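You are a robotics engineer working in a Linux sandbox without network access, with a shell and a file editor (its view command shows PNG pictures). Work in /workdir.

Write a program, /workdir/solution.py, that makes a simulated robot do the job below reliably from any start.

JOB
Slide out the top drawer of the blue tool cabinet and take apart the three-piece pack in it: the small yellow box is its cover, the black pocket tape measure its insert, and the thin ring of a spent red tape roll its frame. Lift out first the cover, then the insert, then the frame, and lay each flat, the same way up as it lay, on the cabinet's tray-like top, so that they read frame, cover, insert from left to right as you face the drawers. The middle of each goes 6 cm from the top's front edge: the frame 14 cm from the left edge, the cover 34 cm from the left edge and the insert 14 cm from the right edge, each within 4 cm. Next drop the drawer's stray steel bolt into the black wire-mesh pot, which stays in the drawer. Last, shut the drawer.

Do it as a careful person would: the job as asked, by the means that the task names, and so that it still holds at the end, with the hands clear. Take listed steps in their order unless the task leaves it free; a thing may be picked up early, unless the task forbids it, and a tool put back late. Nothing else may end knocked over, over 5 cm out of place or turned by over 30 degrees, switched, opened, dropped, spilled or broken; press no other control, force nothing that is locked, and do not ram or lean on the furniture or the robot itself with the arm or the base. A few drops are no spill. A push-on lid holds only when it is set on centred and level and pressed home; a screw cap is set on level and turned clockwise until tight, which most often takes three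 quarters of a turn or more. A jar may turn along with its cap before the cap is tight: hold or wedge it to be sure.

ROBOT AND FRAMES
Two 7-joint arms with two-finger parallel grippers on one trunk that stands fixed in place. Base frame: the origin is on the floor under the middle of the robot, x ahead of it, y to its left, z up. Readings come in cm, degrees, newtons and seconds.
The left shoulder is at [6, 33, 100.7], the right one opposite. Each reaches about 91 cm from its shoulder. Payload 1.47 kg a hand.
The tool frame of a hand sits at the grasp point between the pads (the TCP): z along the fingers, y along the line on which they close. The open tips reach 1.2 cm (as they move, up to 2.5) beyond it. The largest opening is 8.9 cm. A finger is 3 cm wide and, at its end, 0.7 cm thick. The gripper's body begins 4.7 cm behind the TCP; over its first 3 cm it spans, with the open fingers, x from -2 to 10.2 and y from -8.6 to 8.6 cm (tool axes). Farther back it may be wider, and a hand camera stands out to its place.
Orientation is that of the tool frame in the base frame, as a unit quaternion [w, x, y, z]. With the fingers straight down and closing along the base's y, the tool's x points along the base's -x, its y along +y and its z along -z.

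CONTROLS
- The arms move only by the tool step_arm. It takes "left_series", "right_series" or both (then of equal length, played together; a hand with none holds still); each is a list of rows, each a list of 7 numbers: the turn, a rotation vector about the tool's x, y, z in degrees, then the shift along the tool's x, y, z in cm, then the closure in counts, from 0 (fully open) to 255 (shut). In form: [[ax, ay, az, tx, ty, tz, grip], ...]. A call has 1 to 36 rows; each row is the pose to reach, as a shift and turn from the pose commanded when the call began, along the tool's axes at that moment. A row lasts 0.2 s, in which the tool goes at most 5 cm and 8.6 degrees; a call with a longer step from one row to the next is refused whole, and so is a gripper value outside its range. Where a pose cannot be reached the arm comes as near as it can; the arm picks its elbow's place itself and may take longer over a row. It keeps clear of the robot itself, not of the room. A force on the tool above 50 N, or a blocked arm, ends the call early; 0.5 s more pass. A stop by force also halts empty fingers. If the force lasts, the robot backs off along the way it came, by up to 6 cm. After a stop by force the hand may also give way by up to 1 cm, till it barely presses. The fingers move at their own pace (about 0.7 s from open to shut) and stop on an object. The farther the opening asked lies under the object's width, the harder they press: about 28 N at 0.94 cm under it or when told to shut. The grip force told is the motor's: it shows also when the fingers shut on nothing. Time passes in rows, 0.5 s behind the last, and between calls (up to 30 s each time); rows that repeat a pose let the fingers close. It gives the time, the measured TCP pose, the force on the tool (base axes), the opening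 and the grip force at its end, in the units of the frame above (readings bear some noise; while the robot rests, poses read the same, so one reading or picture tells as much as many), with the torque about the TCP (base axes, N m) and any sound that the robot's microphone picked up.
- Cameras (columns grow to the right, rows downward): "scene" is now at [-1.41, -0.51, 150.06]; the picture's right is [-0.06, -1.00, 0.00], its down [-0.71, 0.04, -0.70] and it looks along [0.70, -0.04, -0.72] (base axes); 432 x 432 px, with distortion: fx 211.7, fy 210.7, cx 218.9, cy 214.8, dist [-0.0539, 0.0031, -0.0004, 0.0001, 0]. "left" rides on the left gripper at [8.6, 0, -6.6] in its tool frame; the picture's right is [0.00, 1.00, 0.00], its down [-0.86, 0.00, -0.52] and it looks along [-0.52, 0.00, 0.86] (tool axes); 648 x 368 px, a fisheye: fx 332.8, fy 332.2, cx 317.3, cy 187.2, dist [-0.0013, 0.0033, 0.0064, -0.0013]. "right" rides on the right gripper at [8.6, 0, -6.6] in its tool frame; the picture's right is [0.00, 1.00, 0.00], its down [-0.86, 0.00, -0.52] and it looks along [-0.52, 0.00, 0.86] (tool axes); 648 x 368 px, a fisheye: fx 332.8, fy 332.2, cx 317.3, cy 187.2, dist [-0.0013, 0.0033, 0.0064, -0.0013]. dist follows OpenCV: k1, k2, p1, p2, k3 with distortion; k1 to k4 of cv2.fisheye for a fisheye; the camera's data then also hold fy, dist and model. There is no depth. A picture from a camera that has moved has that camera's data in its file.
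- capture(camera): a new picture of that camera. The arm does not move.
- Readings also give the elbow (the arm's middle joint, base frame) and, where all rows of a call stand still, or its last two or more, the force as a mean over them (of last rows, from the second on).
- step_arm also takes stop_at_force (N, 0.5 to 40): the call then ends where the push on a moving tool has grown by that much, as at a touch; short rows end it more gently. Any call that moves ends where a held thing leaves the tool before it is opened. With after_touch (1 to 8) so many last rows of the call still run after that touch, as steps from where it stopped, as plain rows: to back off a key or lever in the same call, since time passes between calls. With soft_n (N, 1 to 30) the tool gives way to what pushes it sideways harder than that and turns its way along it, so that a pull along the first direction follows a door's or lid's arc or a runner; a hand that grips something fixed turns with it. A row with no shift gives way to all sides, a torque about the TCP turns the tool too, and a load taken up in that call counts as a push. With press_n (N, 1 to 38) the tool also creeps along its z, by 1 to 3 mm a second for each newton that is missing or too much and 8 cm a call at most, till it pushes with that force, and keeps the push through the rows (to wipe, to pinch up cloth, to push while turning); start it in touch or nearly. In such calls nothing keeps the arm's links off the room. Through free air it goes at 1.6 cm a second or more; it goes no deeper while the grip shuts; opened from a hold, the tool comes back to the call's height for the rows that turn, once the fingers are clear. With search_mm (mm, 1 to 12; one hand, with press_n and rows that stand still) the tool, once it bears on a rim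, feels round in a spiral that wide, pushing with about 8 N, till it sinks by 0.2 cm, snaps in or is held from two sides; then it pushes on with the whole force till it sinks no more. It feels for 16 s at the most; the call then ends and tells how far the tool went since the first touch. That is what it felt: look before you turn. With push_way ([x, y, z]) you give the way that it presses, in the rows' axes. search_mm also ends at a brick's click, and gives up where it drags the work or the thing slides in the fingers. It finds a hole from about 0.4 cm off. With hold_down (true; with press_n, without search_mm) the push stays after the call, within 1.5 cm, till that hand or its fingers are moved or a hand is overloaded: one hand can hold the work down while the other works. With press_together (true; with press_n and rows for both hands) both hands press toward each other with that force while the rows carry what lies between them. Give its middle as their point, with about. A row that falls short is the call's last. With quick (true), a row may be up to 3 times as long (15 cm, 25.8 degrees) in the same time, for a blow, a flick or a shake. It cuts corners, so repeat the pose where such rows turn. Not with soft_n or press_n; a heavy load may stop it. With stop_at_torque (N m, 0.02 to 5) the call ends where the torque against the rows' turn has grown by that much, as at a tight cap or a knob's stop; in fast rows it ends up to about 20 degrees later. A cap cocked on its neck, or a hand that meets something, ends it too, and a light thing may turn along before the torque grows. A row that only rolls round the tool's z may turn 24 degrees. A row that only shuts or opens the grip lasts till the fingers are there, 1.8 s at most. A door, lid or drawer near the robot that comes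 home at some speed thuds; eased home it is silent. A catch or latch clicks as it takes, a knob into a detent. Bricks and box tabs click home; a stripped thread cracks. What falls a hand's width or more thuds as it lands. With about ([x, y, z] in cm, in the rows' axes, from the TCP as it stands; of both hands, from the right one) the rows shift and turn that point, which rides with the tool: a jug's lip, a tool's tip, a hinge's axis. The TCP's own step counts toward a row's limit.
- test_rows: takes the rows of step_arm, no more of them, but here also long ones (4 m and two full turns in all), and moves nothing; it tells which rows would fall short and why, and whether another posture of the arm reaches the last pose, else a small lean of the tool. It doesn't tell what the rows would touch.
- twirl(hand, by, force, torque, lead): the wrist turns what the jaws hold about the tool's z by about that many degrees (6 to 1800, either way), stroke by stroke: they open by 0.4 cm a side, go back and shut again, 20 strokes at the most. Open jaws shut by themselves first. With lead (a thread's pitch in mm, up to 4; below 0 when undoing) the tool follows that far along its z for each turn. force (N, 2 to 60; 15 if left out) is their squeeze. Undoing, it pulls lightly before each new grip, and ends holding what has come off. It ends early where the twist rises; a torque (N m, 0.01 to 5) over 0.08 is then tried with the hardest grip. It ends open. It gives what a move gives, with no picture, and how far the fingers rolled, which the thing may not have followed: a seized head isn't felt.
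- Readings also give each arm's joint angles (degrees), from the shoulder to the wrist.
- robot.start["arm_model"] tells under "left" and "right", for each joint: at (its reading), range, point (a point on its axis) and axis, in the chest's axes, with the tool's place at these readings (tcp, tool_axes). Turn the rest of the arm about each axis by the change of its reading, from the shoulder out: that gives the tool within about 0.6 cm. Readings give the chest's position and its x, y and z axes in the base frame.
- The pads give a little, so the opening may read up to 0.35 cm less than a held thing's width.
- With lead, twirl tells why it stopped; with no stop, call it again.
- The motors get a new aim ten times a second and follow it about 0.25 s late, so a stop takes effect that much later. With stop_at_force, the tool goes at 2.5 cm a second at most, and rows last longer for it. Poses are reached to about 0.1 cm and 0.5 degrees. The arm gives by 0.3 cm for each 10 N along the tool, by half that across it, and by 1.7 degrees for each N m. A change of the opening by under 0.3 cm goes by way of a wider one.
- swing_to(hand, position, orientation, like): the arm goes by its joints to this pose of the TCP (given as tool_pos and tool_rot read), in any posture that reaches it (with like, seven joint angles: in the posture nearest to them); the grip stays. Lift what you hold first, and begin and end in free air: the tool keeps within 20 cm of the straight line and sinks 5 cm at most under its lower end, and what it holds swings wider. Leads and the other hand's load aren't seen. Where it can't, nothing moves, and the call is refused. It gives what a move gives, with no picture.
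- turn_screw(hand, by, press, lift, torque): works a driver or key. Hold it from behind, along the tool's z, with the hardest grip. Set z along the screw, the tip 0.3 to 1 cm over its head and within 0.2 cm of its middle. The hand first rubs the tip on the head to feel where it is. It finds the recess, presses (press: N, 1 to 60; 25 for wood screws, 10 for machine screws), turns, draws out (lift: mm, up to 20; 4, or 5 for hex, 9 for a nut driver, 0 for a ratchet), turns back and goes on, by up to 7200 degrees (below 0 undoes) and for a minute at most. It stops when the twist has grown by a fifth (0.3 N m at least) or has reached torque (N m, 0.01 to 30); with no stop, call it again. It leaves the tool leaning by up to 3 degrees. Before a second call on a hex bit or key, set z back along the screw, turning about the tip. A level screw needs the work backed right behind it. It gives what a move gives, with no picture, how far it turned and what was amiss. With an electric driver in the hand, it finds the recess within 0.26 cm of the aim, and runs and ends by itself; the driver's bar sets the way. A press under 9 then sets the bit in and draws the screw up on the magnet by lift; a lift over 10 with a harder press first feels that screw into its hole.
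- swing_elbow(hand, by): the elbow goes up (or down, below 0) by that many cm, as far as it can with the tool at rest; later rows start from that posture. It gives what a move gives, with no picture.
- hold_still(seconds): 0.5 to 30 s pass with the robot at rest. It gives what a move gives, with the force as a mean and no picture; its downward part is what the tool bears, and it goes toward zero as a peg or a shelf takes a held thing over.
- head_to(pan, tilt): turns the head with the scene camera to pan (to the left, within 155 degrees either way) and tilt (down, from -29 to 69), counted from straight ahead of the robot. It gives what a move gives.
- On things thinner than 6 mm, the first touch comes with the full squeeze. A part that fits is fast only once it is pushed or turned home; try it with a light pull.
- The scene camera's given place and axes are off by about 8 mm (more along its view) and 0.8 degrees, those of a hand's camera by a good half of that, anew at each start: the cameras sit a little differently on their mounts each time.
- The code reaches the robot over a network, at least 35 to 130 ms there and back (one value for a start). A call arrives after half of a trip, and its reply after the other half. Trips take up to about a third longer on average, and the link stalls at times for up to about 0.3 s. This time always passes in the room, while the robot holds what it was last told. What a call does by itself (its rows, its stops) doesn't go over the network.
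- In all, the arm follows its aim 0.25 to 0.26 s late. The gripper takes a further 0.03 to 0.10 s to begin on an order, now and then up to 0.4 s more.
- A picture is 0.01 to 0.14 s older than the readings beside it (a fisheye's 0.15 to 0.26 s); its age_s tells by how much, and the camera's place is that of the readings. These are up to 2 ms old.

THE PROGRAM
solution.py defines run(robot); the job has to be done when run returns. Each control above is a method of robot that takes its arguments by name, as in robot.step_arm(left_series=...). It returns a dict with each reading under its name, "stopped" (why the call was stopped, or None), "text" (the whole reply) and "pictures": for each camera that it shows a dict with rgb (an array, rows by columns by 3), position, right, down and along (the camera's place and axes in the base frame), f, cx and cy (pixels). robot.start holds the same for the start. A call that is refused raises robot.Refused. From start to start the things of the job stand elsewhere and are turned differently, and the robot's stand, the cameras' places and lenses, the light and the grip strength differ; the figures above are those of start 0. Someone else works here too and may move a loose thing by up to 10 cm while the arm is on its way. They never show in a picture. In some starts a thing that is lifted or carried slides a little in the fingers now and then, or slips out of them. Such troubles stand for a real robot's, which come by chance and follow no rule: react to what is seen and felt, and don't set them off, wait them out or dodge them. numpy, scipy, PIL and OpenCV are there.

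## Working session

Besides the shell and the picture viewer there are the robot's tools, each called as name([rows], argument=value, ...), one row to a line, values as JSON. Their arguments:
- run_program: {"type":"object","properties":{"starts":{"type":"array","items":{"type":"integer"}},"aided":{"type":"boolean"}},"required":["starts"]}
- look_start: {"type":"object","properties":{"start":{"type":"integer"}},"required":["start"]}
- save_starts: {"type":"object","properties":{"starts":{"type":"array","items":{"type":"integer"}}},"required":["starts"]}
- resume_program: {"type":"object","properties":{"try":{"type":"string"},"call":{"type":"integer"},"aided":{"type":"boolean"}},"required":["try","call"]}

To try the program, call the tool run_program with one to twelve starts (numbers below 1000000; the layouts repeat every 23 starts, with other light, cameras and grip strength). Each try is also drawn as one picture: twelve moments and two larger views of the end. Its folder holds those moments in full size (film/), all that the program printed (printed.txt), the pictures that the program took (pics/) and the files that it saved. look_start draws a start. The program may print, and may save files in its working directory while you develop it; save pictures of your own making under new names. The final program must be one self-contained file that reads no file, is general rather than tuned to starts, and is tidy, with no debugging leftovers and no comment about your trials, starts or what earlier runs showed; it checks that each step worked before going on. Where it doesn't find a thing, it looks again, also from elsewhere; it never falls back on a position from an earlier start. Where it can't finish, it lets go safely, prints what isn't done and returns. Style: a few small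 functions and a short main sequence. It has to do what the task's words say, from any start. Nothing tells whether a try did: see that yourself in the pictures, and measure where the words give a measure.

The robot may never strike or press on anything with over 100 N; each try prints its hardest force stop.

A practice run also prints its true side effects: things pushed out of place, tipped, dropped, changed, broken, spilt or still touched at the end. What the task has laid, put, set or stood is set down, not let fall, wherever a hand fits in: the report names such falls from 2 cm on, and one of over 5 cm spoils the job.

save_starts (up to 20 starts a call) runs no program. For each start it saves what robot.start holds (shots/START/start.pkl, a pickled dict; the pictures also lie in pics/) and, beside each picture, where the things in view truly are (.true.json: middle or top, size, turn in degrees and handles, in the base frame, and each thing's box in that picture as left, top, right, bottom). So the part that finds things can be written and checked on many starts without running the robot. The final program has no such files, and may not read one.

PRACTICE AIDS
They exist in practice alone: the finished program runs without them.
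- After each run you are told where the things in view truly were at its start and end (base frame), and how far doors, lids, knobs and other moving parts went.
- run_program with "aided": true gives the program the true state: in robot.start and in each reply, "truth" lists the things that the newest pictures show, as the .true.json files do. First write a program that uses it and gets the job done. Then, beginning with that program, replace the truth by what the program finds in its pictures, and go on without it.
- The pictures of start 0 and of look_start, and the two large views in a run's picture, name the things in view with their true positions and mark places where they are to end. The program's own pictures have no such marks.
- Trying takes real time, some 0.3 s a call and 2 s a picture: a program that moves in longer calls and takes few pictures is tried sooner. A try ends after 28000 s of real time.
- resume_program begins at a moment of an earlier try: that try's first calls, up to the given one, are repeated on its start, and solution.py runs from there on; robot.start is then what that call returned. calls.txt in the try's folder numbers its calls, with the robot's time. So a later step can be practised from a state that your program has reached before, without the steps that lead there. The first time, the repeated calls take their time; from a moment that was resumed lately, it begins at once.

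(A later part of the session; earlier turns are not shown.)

```bash
cd /workdir/runs; echo === 28; grep -E "VIEW|see|PRINT|plan|left the|SOUND|REFUSED|short" 017_start28/log.txt | cut -c1-230 | head -120
```

```text
=== 28
   see top [ 64.75 -62.75  96.   -45.  ] 0.39 err 
6 VIEW 1 D 0.0 D0.0 top[1.6,-1.4,0.0]
   see top [24.5  -1.2  96.    0.28] 0.56 err 
REFUSED swing_to it found no way there; nothing moved
PRINT Setback: it found no way there; nothing moved
33 VIEW 2 D 29.98 D29.8 cov[-15.3,-0.0,84.5,179.7,0.0] top[0.1,-0.1,-0.3] fra[-15.5,-0.0,81.9,179.7,0.0] bol[-4.7,-3.7,81.9,157.7,0.0] pot[-8.4,-18.9,81.9,-167.3,0.0] mar[-15.5,20.0,81.9,179.7,0.0]
   see cover [-15.58  -0.    84.5    0.  ] 0.95 err [-0.24  0.03  0.    0.28]
   see marker [-13.63  19.85  81.9    0.  ] 0.89 err [ 1.82 -0.14  0.    0.28]
   see pot [ -8.53 -19.15  81.9    0.  ] 0.76 err [-0.1  -0.21  0.    0.  ]
   see bolt [ -4.73  -3.7   81.9  158.6 ] 0.84 err [-0.05 -0.01  0.    0.88]
   plan cost 0.0 room 2.44 open 8.8 [ 7.14  0.   98.68  0.    0.    0.  ] 0.0 s
37 VIEW 3 D 29.98 D29.8 cov[-15.3,-0.0,84.5,179.7,0.0] top[0.1,-0.1,-0.3] fra[-15.5,-0.0,81.9,179.7,0.0] bol[-4.7,-3.7,81.9,157.7,0.0] pot[-8.4,-18.9,81.9,-167.3,0.0] mar[-15.5,20.0,81.9,179.7,0.0]
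   see cover [-15.63  -0.05  84.5    0.  ] 0.7 err [-0.29 -0.02  0.    0.28]
   plan cost 0.0 room 2.44 open 8.8 [ 7.14  0.   98.68  0.    0.    0.  ] 0.0 s
50 VIEW 4 D 29.98 D29.8 cov[7.2,-0.1,96.0,179.7,0.0] top[0.1,-0.1,-0.3] ins[-15.6,0.0,81.9,179.7,0.0] fra[-15.5,-0.0,81.9,179.7,0.0] pot[-8.4,-18.9,81.9,-167.3,0.0]
   see cover [ 7.05 -0.1  96.    0.  ] 0.8 err [-0.17 -0.03  0.    0.28]
53 VIEW 5 D 29.98 D29.8 cov[7.2,-0.1,96.0,179.7,0.0] top[0.1,-0.1,-0.3] ins[-15.6,0.0,81.9,179.7,0.0] fra[-15.5,-0.0,81.9,179.7,0.0] bol[-4.7,-3.7,81.9,157.7,0.0] pot[-8.4,-18.9,81.9,-167.3,0.0] mar[-15.5,20.0,81.9,179.7,0.0]
   see frame [-15.53  -0.05  81.9    0.  ] 0.42 err [-0.05 -0.02  0.    0.  ]
   see insert [-15.53   0.05  81.9  180.  ] 0.64 err [0.02 0.01 0.   0.28]
   see marker [-13.58  19.8   81.9   -1.4 ] 0.9 err [ 1.87 -0.19  0.   -1.12]
   see pot [ -8.53 -19.2   81.9    0.  ] 0.73 err [-0.1  -0.26  0.    0.  ]
   see bolt [ -4.73  -3.75  81.9  158.6 ] 0.85 err [-0.05 -0.06  0.    0.88]
   plan cost 0.0 room 2.34 open 5.2 [  6.   -20.    99.57   0.     0.     0.  ] 0.1 s
57 VIEW 6 D 29.98 D29.8 top[0.1,-0.1,-0.3] ins[-15.6,0.0,81.9,179.7,0.0] fra[-15.5,-0.0,81.9,179.7,0.0] bol[-4.7,-3.7,81.9,157.7,0.0] pot[-8.4,-18.9,81.9,-167.3,0.0] mar[-15.5,20.0,81.9,179.7,0.0]
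   see insert [-15.58  -0.    81.9  180.  ] 0.67 err [-0.03 -0.04  0.    0.28]
   plan cost 0.0 room 2.34 open 5.2 [  6.   -20.    99.57   0.     0.     0.  ] 0.1 s
63 t140.9 move right [-15.6  -0.   93.5  -0.    0.    0. ] err [-0.03  0.12 -0.15  0.05  0.11  0.04] F [-0.3, -0.4, -0.3] gap 0.0 J [  8 -29 -15 149  -8  59  44]  stopped in row 11 (right hand): the held thing left the tool; the c
PRINT Setback: the right hand did not get through: stopped in row 11 (right hand): the held thing left the tool; the commanded pose is now the measured one
67 VIEW 7 D 29.98 D29.8 cov[7.2,-0.1,96.0,179.7,0.0] top[0.1,-0.1,-0.3] ins[-15.7,-0.1,81.9,174.7,21.0] fra[-15.7,-0.1,81.9,178.7,0.0] bol[-4.7,-3.7,81.9,157.7,0.0] pot[-8.4,-18.9,81.9,-167.3,0.0] mar[-15.5,20.0,81.9,179.7,0.0]
   see frame [-15.68  -0.1   81.9    0.  ] 0.4 err [ 0.01 -0.    0.    0.  ]
   see insert [-15.38  -0.15  81.9  177.2 ] 0.54 err [ 0.31 -0.05  0.    2.48]
   see marker [-13.63  19.8   81.9    0.  ] 0.89 err [ 1.82 -0.19  0.    0.28]
   see pot [ -8.48 -19.15  81.9    0.  ] 0.77 err [-0.05 -0.21  0.    0.  ]
   see bolt [ -4.68  -3.75  81.9  158.6 ] 0.84 err [ 0.   -0.06  0.    0.88]
   plan cost 0.3 room 2.34 open 5.2 [  6.   -20.    99.57   0.     0.     0.  ] 0.1 s
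71 VIEW 8 D 29.98 D29.8 top[0.1,-0.1,-0.3] ins[-15.7,-0.1,81.9,174.7,21.0] fra[-15.7,-0.1,81.9,178.7,0.0] bol[-4.7,-3.7,81.9,157.7,0.0] pot[-8.4,-18.9,81.9,-167.3,0.0] mar[-15.5,20.0,81.9,179.7,0.0]
   see insert [-16.03  -0.1   81.9  175.8 ] 0.55 err [-0.34 -0.    0.    1.08]
   plan cost 0.4 room 2.34 open 5.2 [  6.   -20.    99.57   0.     0.     0.  ] 0.1 s
77 t166.4 move right [-16.   -0.1  93.5  -4.2   0.    0. ] err [ 0.07 -0.04 -0.86 -0.01  0.09 -0.21] F [-0.2, 0.2, -0.7] gap 0.01 J [  6 -29 -13 150  -8  58  47]  stopped in row 9 (right hand): the held thing left the tool; the co
PRINT Setback: the right hand did not get through: stopped in row 9 (right hand): the held thing left the tool; the commanded pose is now the measured one
81 VIEW 9 D 29.98 D29.8 cov[7.2,-0.1,96.0,179.7,0.0] top[0.1,-0.1,-0.3] ins[-16.0,-0.1,81.9,175.7,22.0] fra[-15.8,-0.1,81.9,178.7,0.0] bol[-4.7,-3.7,81.9,157.7,0.0] pot[-8.4,-18.9,81.9,-167.3,0.0] mar[-15.5,20.0,81.9,179.7,0.0]
   see frame [-15.83  -0.05  81.9    0.  ] 0.4 err [0.01 0.05 0.   0.  ]
   see insert [-15.63  -0.05  81.9  177.2 ] 0.54 err [0.35 0.04 0.   1.48]
   see marker [-13.63  19.85  81.9    0.  ] 0.89 err [ 1.82 -0.14  0.    0.28]
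   see pot [ -8.48 -19.15  81.9    0.  ] 0.73 err [-0.05 -0.21  0.    0.  ]
   see bolt [ -4.73  -3.75  81.9  158.6 ] 0.84 err [-0.05 -0.06  0.    0.88]
   plan cost 0.3 room 2.34 open 5.2 [  6.   -20.    99.57   0.     0.     0.  ] 0.0 s
85 VIEW 10 D 29.98 D29.8 top[0.1,-0.1,-0.3] ins[-16.0,-0.1,81.9,175.7,22.0] fra[-15.8,-0.1,81.9,178.7,0.0] bol[-4.7,-3.7,81.9,157.7,0.0] pot[-8.4,-18.9,81.9,-167.3,0.0] mar[-15.5,20.0,81.9,179.7,0.0]
   see insert [-16.33  -0.    81.9  177.2 ] 0.54 err [-0.35  0.09  0.    1.48]
   plan cost 0.3 room 2.34 open 5.2 [  6.   -20.    99.57   0.     0.     0.  ] 0.0 s
PRINT Setback: the fingers met something on the way to the insert
94 VIEW 11 D 29.98 D29.8 cov[7.2,-0.1,96.0,179.7,0.0] top[0.1,-0.1,-0.3] ins[-15.9,-0.0,81.9,175.7,21.0] fra[-15.8,-0.1,81.9,178.7,0.0] bol[-4.7,-3.7,81.9,157.7,0.0] pot[-8.4,-18.9,81.9,-167.3,0.0] mar[-15.5,20.0,81.9,179.7,0.0]
   see frame [-15.83  -0.1   81.9    0.  ] 0.42 err [ 0.01 -0.    0.    0.  ]
   see insert [-15.63  -0.05  81.9  177.2 ] 0.54 err [ 0.28 -0.03  0.    1.48]
   see marker [-13.63  19.8   81.9    0.  ] 0.88 err [ 1.82 -0.19  0.    0.28]
   see pot [ -8.53 -19.15  81.9    0.  ] 0.75 err [-0.1  -0.21  0.    0.  ]
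   see bolt [ -4.78  -3.7   81.9  158.6 ] 0.85 err [-0.1  -0.01  0.    0.88]
   plan cost 0.3 room 2.34 open 5.2 [  6.   -20.    99.57   0.     0.     0.  ] 0.1 s
98 VIEW 12 D 29.98 D29.8 top[0.1,-0.1,-0.3] ins[-15.9,-0.0,81.9,175.7,21.0] fra[-15.8,-0.1,81.9,178.7,0.0] bol[-4.7,-3.7,81.9,157.7,0.0] pot[-8.4,-18.9,81.9,-167.3,0.0] mar[-15.5,20.0,81.9,179.7,0.0]
   see insert [-16.28  -0.05  81.9  175.8 ] 0.55 err [-0.37 -0.03  0.    0.08]
   plan cost 0.4 room 2.34 open 5.2 [  6.   -20.    99.57   0.     0.     0.  ] 0.1 s
111 VIEW 13 D 29.98 D29.8 cov[7.2,-0.1,96.0,179.7,0.0] top[0.1,-0.1,-0.3] ins[7.0,-19.9,96.0,179.7,0.0] fra[-15.9,-0.2,81.9,179.7,0.0] pot[-8.4,-18.9,81.9,-167.3,0.0]
   see insert [  7.   -19.95  96.   180.  ] 0.58 err [-0.05 -0.01  0.    0.28]
114 VIEW 14 D 29.98 D29.8 cov[7.2,-0.1,96.0,179.7,0.0] top[0.1,-0.1,-0.3] ins[7.0,-19.9,96.0,179.7,0.0] fra[-15.9,-0.2,81.9,179.7,0.0] bol[-4.7,-3.7,81.9,157.7,0.0] pot[-8.4,-18.9,81.9,-167.3,0.0] mar[-15.5,20.0,81.9,179.7,0.0]
   see frame [-15.88  -0.1   81.9    0.  ] 0.47 err [0.03 0.07 0.   0.  ]
   see marker [-13.63  19.85  81.9    0.  ] 0.89 err [ 1.82 -0.14  0.    0.28]
   see pot [ -8.48 -19.15  81.9    0.  ] 0.74 err [-0.05 -0.21  0.    0.  ]
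   see bolt [ -4.78  -3.7   81.9  158.6 ] 0.84 err [-0.1  -0.01  0.    0.88]
   plan cost 0.0 room 1.56 open 3.5 [ 7.01 15.95 99.   -0.    0.    0.  ] 0.1 s
118 VIEW 15 D 29.98 D29.8 top[0.1,-0.1,-0.3] fra[-15.9,-0.2,81.9,179.7,0.0] bol[-4.7,-3.7,81.9,157.7,0.0] pot[-8.4,-18.9,81.9,-167.3,0.0] mar[-15.5,20.0,81.9,179.7,0.0]
   see frame [-16.03  -0.2   81.9    0.  ] 0.43 err [-0.12 -0.03  0.    0.  ]
   plan cost 0.0 room 1.56 open 3.5 [ 7.01 15.95 99.   -0.    0.    0.  ] 0.0 s
131 VIEW 16 D 29.98 D29.8 cov[7.2,-0.1,96.0,179.7,0.0] top[0.1,-0.1,-0.3] ins[7.0,-19.9,96.0,179.7,0.0] fra[7.0,21.1,96.0,179.7,0.0] pot[-8.4,-18.9,81.9,-167.3,0.0] mar[-15.5,20.0,81.9,179.7,0.0]
   see frame [ 6.85 21.   96.    0.  ] 0.46 err [-0.12 -0.08  0.    0.  ]
134 VIEW 17 D 29.98 D29.8 cov[7.2,-0.1,96.0,179.7,0.0] top[0.1,-0.1,-0.3] ins[7.0,-19.9,96.0,179.7,0.0] fra[7.0,21.1,96.0,179.7,0.0] bol[-4.7,-3.7,81.9,157.7,0.0] pot[-8.4,-18.9,81.9,-167.3,0.0] mar[-15.5,20.0,81.9,179.7,0.0]
   see frame None 0.25 err 
   see insert None 0.24 err 
   see marker [-13.68  19.8   81.9    0.  ] 0.88 err [ 1.77 -0.19  0.    0.28]
   see pot [ -8.53 -19.15  81.9    0.  ] 0.72 err [-0.1  -0.21  0.    0.  ]
   see bolt [ -4.68  -3.75  81.9  158.6 ] 0.85 err [ 0.   -0.06  0.    0.88]
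   plan cost 10.0 room 1.57 open 3.0 [ -5.    -3.63  84.86 158.6  -20.     0.  ] 0.1 s
139 VIEW 18 D 29.98 D29.8 top[0.1,-0.1,-0.3] fra[7.0,21.1,96.0,179.7,0.0] bol[-4.7,-3.7,81.9,157.7,0.0] pot[-8.4,-18.9,81.9,-167.3,0.0] mar[-15.5,20.0,81.9,179.7,0.0]
   see bolt [ -3.43  -4.3   81.9  158.6 ] 0.76 err [ 1.25 -0.61  0.    0.88]
   plan cost 15.0 room 2.14 open 3.0 [ -3.89  -4.12  84.91 158.6  -30.     0.  ] 0.1 s
149 t315.6 move right [ -7.5  -2.8 103.5 158.5 -29.7   0.4] err [ 0.01  0.06 -2.4   0.05  0.   -0.41] F [-0.6, -0.3, 0.7] gap 0.0 J [ 42 -42 -37 143 -56  75 -85]  stopped in row 7 (right hand): the held thing left the tool; the co
PRINT Setback: the right hand did not get through: stopped in row 7 (right hand): the held thing left the tool; the commanded pose is now the measured one
154 VIEW 19 D 29.98 D29.8 cov[7.2,-0.1,96.0,179.7,0.0] top[0.1,-0.1,-0.3] ins[7.0,-19.9,96.0,179.7,0.0] fra[7.0,21.1,96.0,179.7,0.0] bol[-10.8,-2.2,81.0,163.7,119.0] pot[-8.4,-18.9,81.9,-167.3,0.0] mar[-15.5,20.0,81.9,179.7,0.0]
   see frame None 0.26 err 
   see insert None 0.24 err 
   see marker [-13.58  19.8   81.9    0.  ] 0.89 err [ 1.87 -0.19  0.    0.28]
   see pot [ -8.48 -19.15  81.9    0.  ] 0.78 err [-0.05 -0.21  0.    0.  ]
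   see bolt [-10.93  -2.1   81.9  160.  ] 0.85 err [-0.18  0.14  0.9  -3.72]
   plan cost 0.0 room 4.44 open 3.0 [-10.93  -2.1   84.5  160.     0.     0.  ] 0.0 s
159 VIEW 20 D 29.98 D29.8 top[0.1,-0.1,-0.3] fra[7.0,21.1,96.0,179.7,0.0] bol[-10.8,-2.2,81.0,163.7,119.0] pot[-8.4,-18.9,81.9,-167.3,0.0] mar[-15.5,20.0,81.9,179.7,0.0]
   see bolt [-10.13  -2.45  81.9  160.  ] 0.79 err [ 0.62 -0.21  0.9  -3.72]
   plan cost 0.0 room 3.64 open 3.0 [-10.13  -2.45  84.5  160.     0.     0.  ] 0.0 s
170 VIEW 21 D 29.98 D29.8 cov[7.2,-0.1,96.0,179.7,0.0] top[0.1,-0.1,-0.3] ins[7.0,-19.9,96.0,179.7,0.0] fra[7.0,21.1,96.0,179.7,0.0] bol[-11.1,-19.1,101.8,4.7,119.0] pot[-8.4,-18.9,81.9,-167.3,0.0]
   see marker [-13.68  19.85  81.9    0.  ] 0.69 err 
   see pot [ -8.58 -18.95  81.9    0.  ] 0.97 err [-0.15 -0.01  0.    0.  ]
   see bolt [-22.43 -18.75  81.9    2.8 ] 0.48 err [-11.38   0.39 -19.9   -1.92]
   plan cost 67.9 room 2.0 open 3.0 [ -8.58 -18.95  96.3   -0.     0.     0.  ] 0.3 s
  SOUND heard thud
179 VIEW 22 D 29.98 D29.8 cov[7.2,-0.1,96.0,179.7,0.0] top[0.1,-0.1,-0.3] ins[7.0,-19.9,96.0,179.7,0.0] fra[7.0,21.1,96.0,179.7,0.0] bol[-8.4,-21.4,82.1,-0.3,94.0] pot[-8.0,-19.1,81.9,-167.3,0.0]
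   see top None 0.22 err 
182 VIEW 23 D 29.98 D29.8 cov[7.2,-0.1,96.0,179.7,0.0] top[0.1,-0.1,-0.3] ins[7.0,-19.9,96.0,179.7,0.0] fra[7.0,21.1,96.0,179.7,0.0] bol[-8.4,-21.4,82.1,-0.3,94.0] pot[-8.0,-19.1,81.9,-167.3,0.0] mar[-15.5,20.0,81.9,179.7,0.0]
   see top [ -9.53 -21.55  82.2  120.  ] 0.35 err 
185 VIEW 24 D 29.98 D29.8 cov[7.2,-0.1,96.0,179.7,0.0] top[0.1,-0.1,-0.3] ins[7.0,-19.9,96.0,179.7,0.0] fra[7.0,21.1,96.0,179.7,0.0] bol[-8.4,-21.4,82.1,-0.3,94.0] pot[-8.0,-19.1,81.9,-167.3,0.0] mar[-15.5,20.0,81.9,179.7,0.0]
   see frame None 0.26 err 
   see insert None 0.25 err 
   see marker [-13.63  19.8   81.9    0.  ] 0.89 err [ 1.82 -0.19  0.    0.28]
   see pot [ -8.13 -19.2   81.9    0.  ] 0.79 err [-0.12 -0.12  0.    0.  ]
   see bolt [ 3.25 20.65 96.   91.4 ] 0.58 err [ 11.62  42.07  13.9  -88.32]
PRINT Setback: the bolt is not in the pot
188 VIEW 25 D 29.98 D29.8 cov[7.2,-0.1,96.0,179.7,0.0] top[0.1,-0.1,-0.3] ins[7.0,-19.9,96.0,179.7,0.0] fra[7.0,21.1,96.0,179.7,0.0] bol[-8.4,-21.4,82.1,-0.3,94.0] pot[-8.0,-19.1,81.9,-167.3,0.0] mar[-15.5,20.0,81.9,179.7,0.0]
   see frame None 0.26 err 
   see insert None 0.25 err 
   see marker [-13.68  19.8   81.9   -1.4 ] 0.9 err [ 1.77 -0.19  0.   -1.12]
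   see pot [ -8.13 -19.2   81.9    0.  ] 0.74 err [-0.12 -0.12  0.    0.  ]
   see bolt [ 3.2  20.95 96.   88.6 ] 0.56 err [11.57 42.37 13.9  88.88]
PRINT Setback: the hand finds no clear way
```

```bash
cd /workdir; wc -l src/*.py dev/*.py; cat src/a_head.py src/b_see.py
```

```text
  132 src/a_head.py
  121 src/b_see.py
  195 src/c_arm.py
   97 src/d_plan.py
  267 src/e_job.py
   42 dev/base.py
   36 dev/cam.py
   33 dev/e1.py
   41 dev/e2.py
   22 dev/e3.py
   33 dev/fcal.py
   11 dev/g1.py
   69 dev/harness.py
   55 dev/kin.py
   45 dev/kin_inc.py
   34 dev/p1.py
    3 dev/quiet.py
    8 dev/sheet.py
   22 dev/t1.py
   27 dev/t_dr.py
   14 dev/t_top.py
   24 dev/t_top2.py
   18 dev/views.py
 1349 total
"""Unpack the tool cabinet's top drawer: lay out the pack, drop the bolt in the pot, shut the drawer.

Lengths are in cm, angles in degrees. The work is done in the cabinet's frame: its origin is on the
floor under the middle of the top's front edge, x points into the cabinet, y to the left and z up.
A place is [x, y, z of the foot, yaw]. A hand pose is [x, y, z, yaw, pitch, roll]: at zero angles
the fingers point down and close along y, with the camera on the far side.
"""
from dataclasses import dataclass, replace
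from itertools import product

import cv2
import numpy as np
from scipy.ndimage import map_coordinates
from scipy.spatial.transform import Rotation

# The cabinet: its top with the raised rim, and the top drawer.
TOP_DEPTH, TOP_WIDTH, RIM_WIDTH = 46.0, 68.0, 1.2
TRAY_Z, RIM_Z, RAIL_Z = 96.0, 97.0, 93.1
FLOOR_Z, WALL_Z, PANEL_Z, HANDLE_Z = 81.9, 90.3, 93.0, 91.6
DRAWER_WIDTH, DRAWER_TRAVEL, PANEL_THICKNESS, HANDLE_DEPTH = 60.0, 37.5, 2.0, 3.3

# The middle of each piece goes this far from the front edge, and to this y.
FROM_FRONT = 6.0
GOAL_Y = {"cover": TOP_WIDTH / 2 - 34, "insert": 14 - TOP_WIDTH / 2, "frame": TOP_WIDTH / 2 - 14}

# For each thing: the opening on the way down, the width in the grip, the fingertips' height over its foot.
GRIPS = {"cover": (8.8, 6.0, 0.6), "insert": (5.2, 4.6, 1.25), "frame": (3.5, 0.7, 0.5), "bolt": (3.0, 1.1, 0.1)}

# The robot.
WIDE_OPEN = 8.89
SAFE_Z = 103.5  # at this height a hand and its load clear the cabinet and all on it
WRIST_REACH = 62.5
TOP_VIEW = (-22, 0, 120, 0, 50, 0)  # a hand pose that shows the front of the top
LENS = np.array([8.66, 0, -6.68])
LENS_AXES = np.array([[0, 1, 0], [-0.8557, 0, -0.5175], [-0.5175, 0, 0.8557]])
FINGER_EDGES = [  # the outline of an open finger as its hand's camera sees it, in tool axes
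    ((-1.5, 4.47, -1.2), (-1.5, 4.47, 0.9)), ((-1.3, 4.43, 1.1), (1.2, 4.43, 1.1)),
    ((1.5, 4.64, 1.09), (1.5, 5.09, 1.09)), ((1.5, 5.17, 1.1), (1.5, 5.17, -0.4)),
    ((1.5, 5.28, -0.7), (1.5, 5.28, -2.4))]


class Setback(Exception):
    """A step did not work."""


# ---------------------------------------------------------------- shapes

def spin(yaw):
    return Rotation.from_euler("z", yaw, degrees=True).as_matrix()


def attitude(pose):
    return Rotation.from_euler("ZYX", [pose[3], -pose[4], pose[5] + 180], degrees=True).as_matrix()


def wrap(angle, period=360):
    return (angle + period / 2) % period - period / 2


def outline_distance(x, y, yaw, length, width, corner, offset=0.0):
    """Signed distance from a turned rectangle with rounded corners, negative inside."""
    cos, sin = np.cos(np.radians(yaw)), np.sin(np.radians(yaw))
    a = np.abs(cos * x + sin * y - offset) - length / 2 + corner
    b = np.abs(cos * y - sin * x) - width / 2 + corner
    return np.hypot(np.maximum(a, 0), np.maximum(b, 0)) + np.minimum(np.maximum(a, b), 0) - corner


@dataclass(frozen=True)
class Mark:
    """A level outline on a thing, within which a tint is stronger than around it."""
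    tint: str
    height: float
    outline: tuple  # length, width, corner radius and, optionally, offset along the length
    weight: float = 1.0
    edge: float = 0.5  # the width of the strips compared on either side
    line: float = 0.0  # if set, the mark is only a line of this width along the outline


@dataclass
class Thing:
    """An upright prism, and how it is recognised."""
    size: tuple  # length, width, height
    corner: float = 0.0
    marks: tuple = ()
    least_score: float = 0.0
    yaws: range = range(1)
    supports: tuple = (FLOOR_Z, TRAY_Z)  # the heights at which it may lie
    place: np.ndarray = None

    def distance(self, points):
        x, y, z = (points - self.place[:3]).T
        aside = outline_distance(x, y, self.place[3], *self.size[:2], self.corner)
        above = np.maximum(z - self.size[2], -z)
        outside = np.hypot(np.maximum(aside, 0), np.maximum(above, 0))
        return outside + np.minimum(np.maximum(aside, above), 0)

    def corners(self, margin=0.0):
        """Points round the foot and the top, this far outside the thing."""
        angles = np.radians(np.arange(15, 360, 30))
        outward = np.c_[np.cos(angles), np.sin(angles)]
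        ring = np.sign(outward) * (np.divide(self.size[:2], 2) - self.corner) + outward * (self.corner + margin)
        return self.place[:3] + np.array([[*xy, z] for xy in ring for z in (0, self.size[2])]) @ spin(self.place[3]).T


def block(xs, ys, zs):
    return Thing((np.ptp(xs), np.ptp(ys), np.ptp(zs)), place=np.array([np.mean(xs), np.mean(ys), min(zs), 0]))


def catalogue():
    """The loose things, in the order in which they are looked for."""
    box, ring, hoop, barrel = (8.5, 6, 0.4), (8.05, 8.05, 4.02), (7.8, 7.8, 3.9), (7.5, 1.9, 0.2)
    return {
        "cover": Thing((8.5, 6, 3), 0.4, (Mark("yellow", 2.8, box), Mark("yellow", 0.2, box, 0.5)),
                       0.5, range(0, 180, 10), (FLOOR_Z, FLOOR_Z + 2.6, TRAY_Z)),
        "frame": Thing((8.5, 8.5, 2), 4.25, (Mark("red", 2, ring, line=0.5), Mark("red", 0.2, ring, 0.5, line=0.5)),
                       0.3),
        "insert": Thing((5.8, 4.6, 2.6), 1.0, (Mark("red", 2.6, (1.7, 1.7, 0.85, 1.05), 0.5),
                                               Mark("olive", 2.1, (5.8, 4.6, 1.0), 0.5)),
                        0.38, range(0, 360, 10)),
        "marker": Thing((17.5, 2, 1.9), 0.5, (Mark("white", 1, barrel, edge=1),), 0.5, range(0, 180, 10), (FLOOR_Z,)),
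        "pot": Thing((8, 8, 9.8), 4.0, (Mark("wiry", 9.7, hoop, line=0.3), Mark("wiry", 0.3, hoop, line=0.3)),
                     0.4, supports=(FLOOR_Z,)),
        "bolt": Thing((5.8, 2, 1.7), 0.3, (Mark("shiny", 0.7, (5.8, 1.1, 0.2), edge=0.6),), 0.48, range(0, 180, 10)),
    }


def cabinet_top():
    mat = (TOP_DEPTH - 2 * RIM_WIDTH, TOP_WIDTH - 2 * RIM_WIDTH, 0)
    return Thing((TOP_DEPTH, TOP_WIDTH, 1), 0, (Mark("blue", 0.5, mat, -1, edge=1.5), Mark("dark", 0.5, mat, 0.5, edge=3)),
                 0.2, range(-72, 73, 3))


# ---------------------------------------------------------------- seeing

def project(lens, position, axes, points):
    """The pixels at which a camera sees the points."""
    x, y, z = np.moveaxis((points - position) @ axes.T, -1, 0)
    radius, k = np.hypot(x, y) + 1e-9, lens["dist"]
    if lens["model"] == "fisheye":
        angle = np.minimum(np.arctan2(radius, z), 1.5)
        bent = angle * np.polyval([k[3], k[2], k[1], k[0], 1], angle ** 2)
    else:
        slope = np.minimum(radius / np.maximum(z, 1e-3), 2.5)
        bent = slope * np.polyval([k[4], k[1], k[0], 1], slope ** 2)
    return np.stack([lens["f"] * x * bent / radius + lens["cx"], lens["fy"] * y * bent / radius + lens["cy"]], -1)


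def lens_error(picture):
    """How far a hand camera is off its given place, in its own axes, judged by the open fingertips."""
    light = np.log(cv2.GaussianBlur(picture["rgb"].max(2).astype(np.float32), (0, 0), 0.8) + 10)
    edges = [np.linspace(a, b, max(5, int(4 * np.linalg.norm(np.subtract(a, b))) + 2)) for a, b in FINGER_EDGES]
    points, onward = np.vstack([e[1:-1] for e in edges]), np.vstack([e[2:] for e in edges])

    def contrast(shifts, side):
        here, there = (project(picture, LENS, LENS_AXES, p * [1, side, 1]) for p in (points, onward))
        across = 1.5 * side * (there - here)[:, ::-1] * [1, -1] / np.linalg.norm(there - here, axis=1)[:, None]
        pixels = project(picture, LENS + shifts[:, None], LENS_AXES, points * [1, side, 1])
        outer, inner = (map_coordinates(light, (pixels + d).T[::-1], order=1, mode="nearest") for d in (across, -across))
        return np.tanh((outer - inner) / 0.4).mean(0)

    best = np.zeros(3)
    for span, count in ((1.3, 19), (0.2, 9), (0.05, 7)):
        shifts = best + np.array(list(product(np.linspace(-span, span, count), repeat=3)))
        best = shifts[np.argmax(contrast(shifts, 1) + contrast(shifts, -1))]
    return LENS_AXES @ best


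def tints(rgb):
    """For each tint that marks something, how strongly every pixel shows it, from 0 to 1."""
    r, g, b = cv2.split(cv2.GaussianBlur(rgb.astype(np.float32), (0, 0), 0.6))
    light = np.log((r + g + b) / 3 + 8)
    surround = np.log(cv2.medianBlur(rgb.mean(2).astype(np.uint8), 51).astype(np.float32) + 8)
    typical = np.median(light)
    strengths = {
        "yellow": ((np.minimum(r, g) - b) / (g + 20) - 0.12) / 0.2,
        "red": ((r - np.maximum(g, b)) / (r + 15) - 0.14) / 0.14,
        "olive": ((g - (r + b) / 2) / (g + 10) + 0.1) / 0.25,
        "blue": ((b - r) / (b + 10) - 0.05) / 0.25 - np.maximum(g - b, 0) / 5,
        "dark": (90 - np.max([r, g, b], 0)) / 40,
        "white": (np.log(np.min([r, g, b], 0) + 8) - typical - 0.4) / 0.4,
        "shiny": (light - surround - 0.05) / 0.4,
        "wiry": cv2.morphologyEx(light, cv2.MORPH_TOPHAT, np.ones((9, 9))) / 0.2,
    }
    return {name: np.clip(strength, 0, 1) for name, strength in strengths.items()}


class View:
    """A picture, with its camera's place in the cabinet's frame."""

    def __init__(self, picture, origin, heading, error=(0, 0, 0)):
        axes = np.array([picture["right"], picture["down"], picture["along"]])
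        self.lens, self.tints = picture, tints(picture["rgb"])
        self.position = (picture["position"] + np.dot(error, axes) - origin) @ spin(heading)
        self.axes = axes @ spin(heading)
        self.hidden = np.zeros(picture["rgb"].shape[:2], np.uint8)

    def pixels(self, points):
        return project(self.lens, self.position, self.axes, points).astype(np.float32)

    def hide(self, points):
        """Disregard the part of the picture that these points span."""
        cv2.fillConvexPoly(self.hidden, cv2.convexHull(self.pixels(points).astype(np.int32)), 1)

    def from_above(self, tint, xs, ys, z):
        """A tint resampled on a level plane, with its usual value wherever it cannot be seen."""
        image = np.where(self.hidden, np.float32("nan"), self.tints[tint])
        pixels = self.pixels(np.stack(np.meshgrid(xs, ys, [z], indexing="ij"), -1)[:, :, 0])
        plan = cv2.remap(image, pixels, None, cv2.INTER_LINEAR, borderValue=np.nan)
        if z < RAIL_Z:  # the cabinet's top covers the back of the drawer
            x, _, height = self.position
            plan[xs > min(x - x * (height - z) / max(height - edge, 0.01) for edge in (RAIL_Z, RIM_Z)) - 0.5] = np.nan
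        return np.nan_to_num(plan, nan=np.median(self.tints[tint]))


def stencil(mark, yaw, grid):
    """Weights that give the mean just inside a mark less the mean just outside it."""
    distance = outline_distance(grid[:, None], grid, yaw, *mark.outline)
    if mark.line:
        distance = np.abs(distance) - mark.line / 2
    inner, outer = (np.clip((mark.edge / 2 - np.abs(distance - middle)) / (grid[1] - grid[0]) + 0.5, 0, 1)
                    for middle in (-mark.edge / 2, mark.edge / 2))
    return (mark.weight * (inner / inner.sum() - outer / outer.sum())).astype(np.float32)


def best_fit(view, thing, area, z, yaws, step):
    """The score and place of the best match for a thing whose middle lies within the area."""
    margin = int((np.hypot(*thing.marks[0].outline[:2]).clip(thing.size[1] + 3) / 2 + thing.marks[0].edge) / step)
    xs, ys = (low + step * np.arange(-margin, int((high - low) / step) + margin + 1) for low, high in area)
    plans = [view.from_above(mark.tint, xs, ys, z + mark.height) for mark in thing.marks]
    grid = step * np.arange(-margin, margin + 1)
    fits = []
    for yaw in yaws:
        scores = sum(cv2.matchTemplate(plan, stencil(mark, yaw, grid), cv2.TM_CCORR)
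                     for plan, mark in zip(plans, thing.marks))
        i, j = np.unravel_index(scores.argmax(), scores.shape)
        fits.append((scores[i, j], np.array([xs[i + margin], ys[j + margin], z, yaw])))
    return max(fits, key=lambda fit: fit[0])


def locate(view, thing, levels, step=0.15):
    """The thing's place on one of the levels, each an area and a height; None if it is not seen."""
    fits = []
    for area, z in levels:
        score, (x, y, _, yaw) = best_fit(view, thing, area, z, thing.yaws, step)
        if score > 0.6 * thing.least_score:
            yaws = yaw + thing.yaws.step * np.linspace(-0.7, 0.7, 11) if len(thing.yaws) > 1 else [yaw]
            near = [(middle - 4 * step, middle + 4 * step) for middle in (x, y)]
            fits.append(best_fit(view, thing, near, z, yaws, step / 3))
    score, place = max(fits, key=lambda fit: fit[0], default=(0, None))
    view.score = score
    return place if score > thing.least_score else None
```

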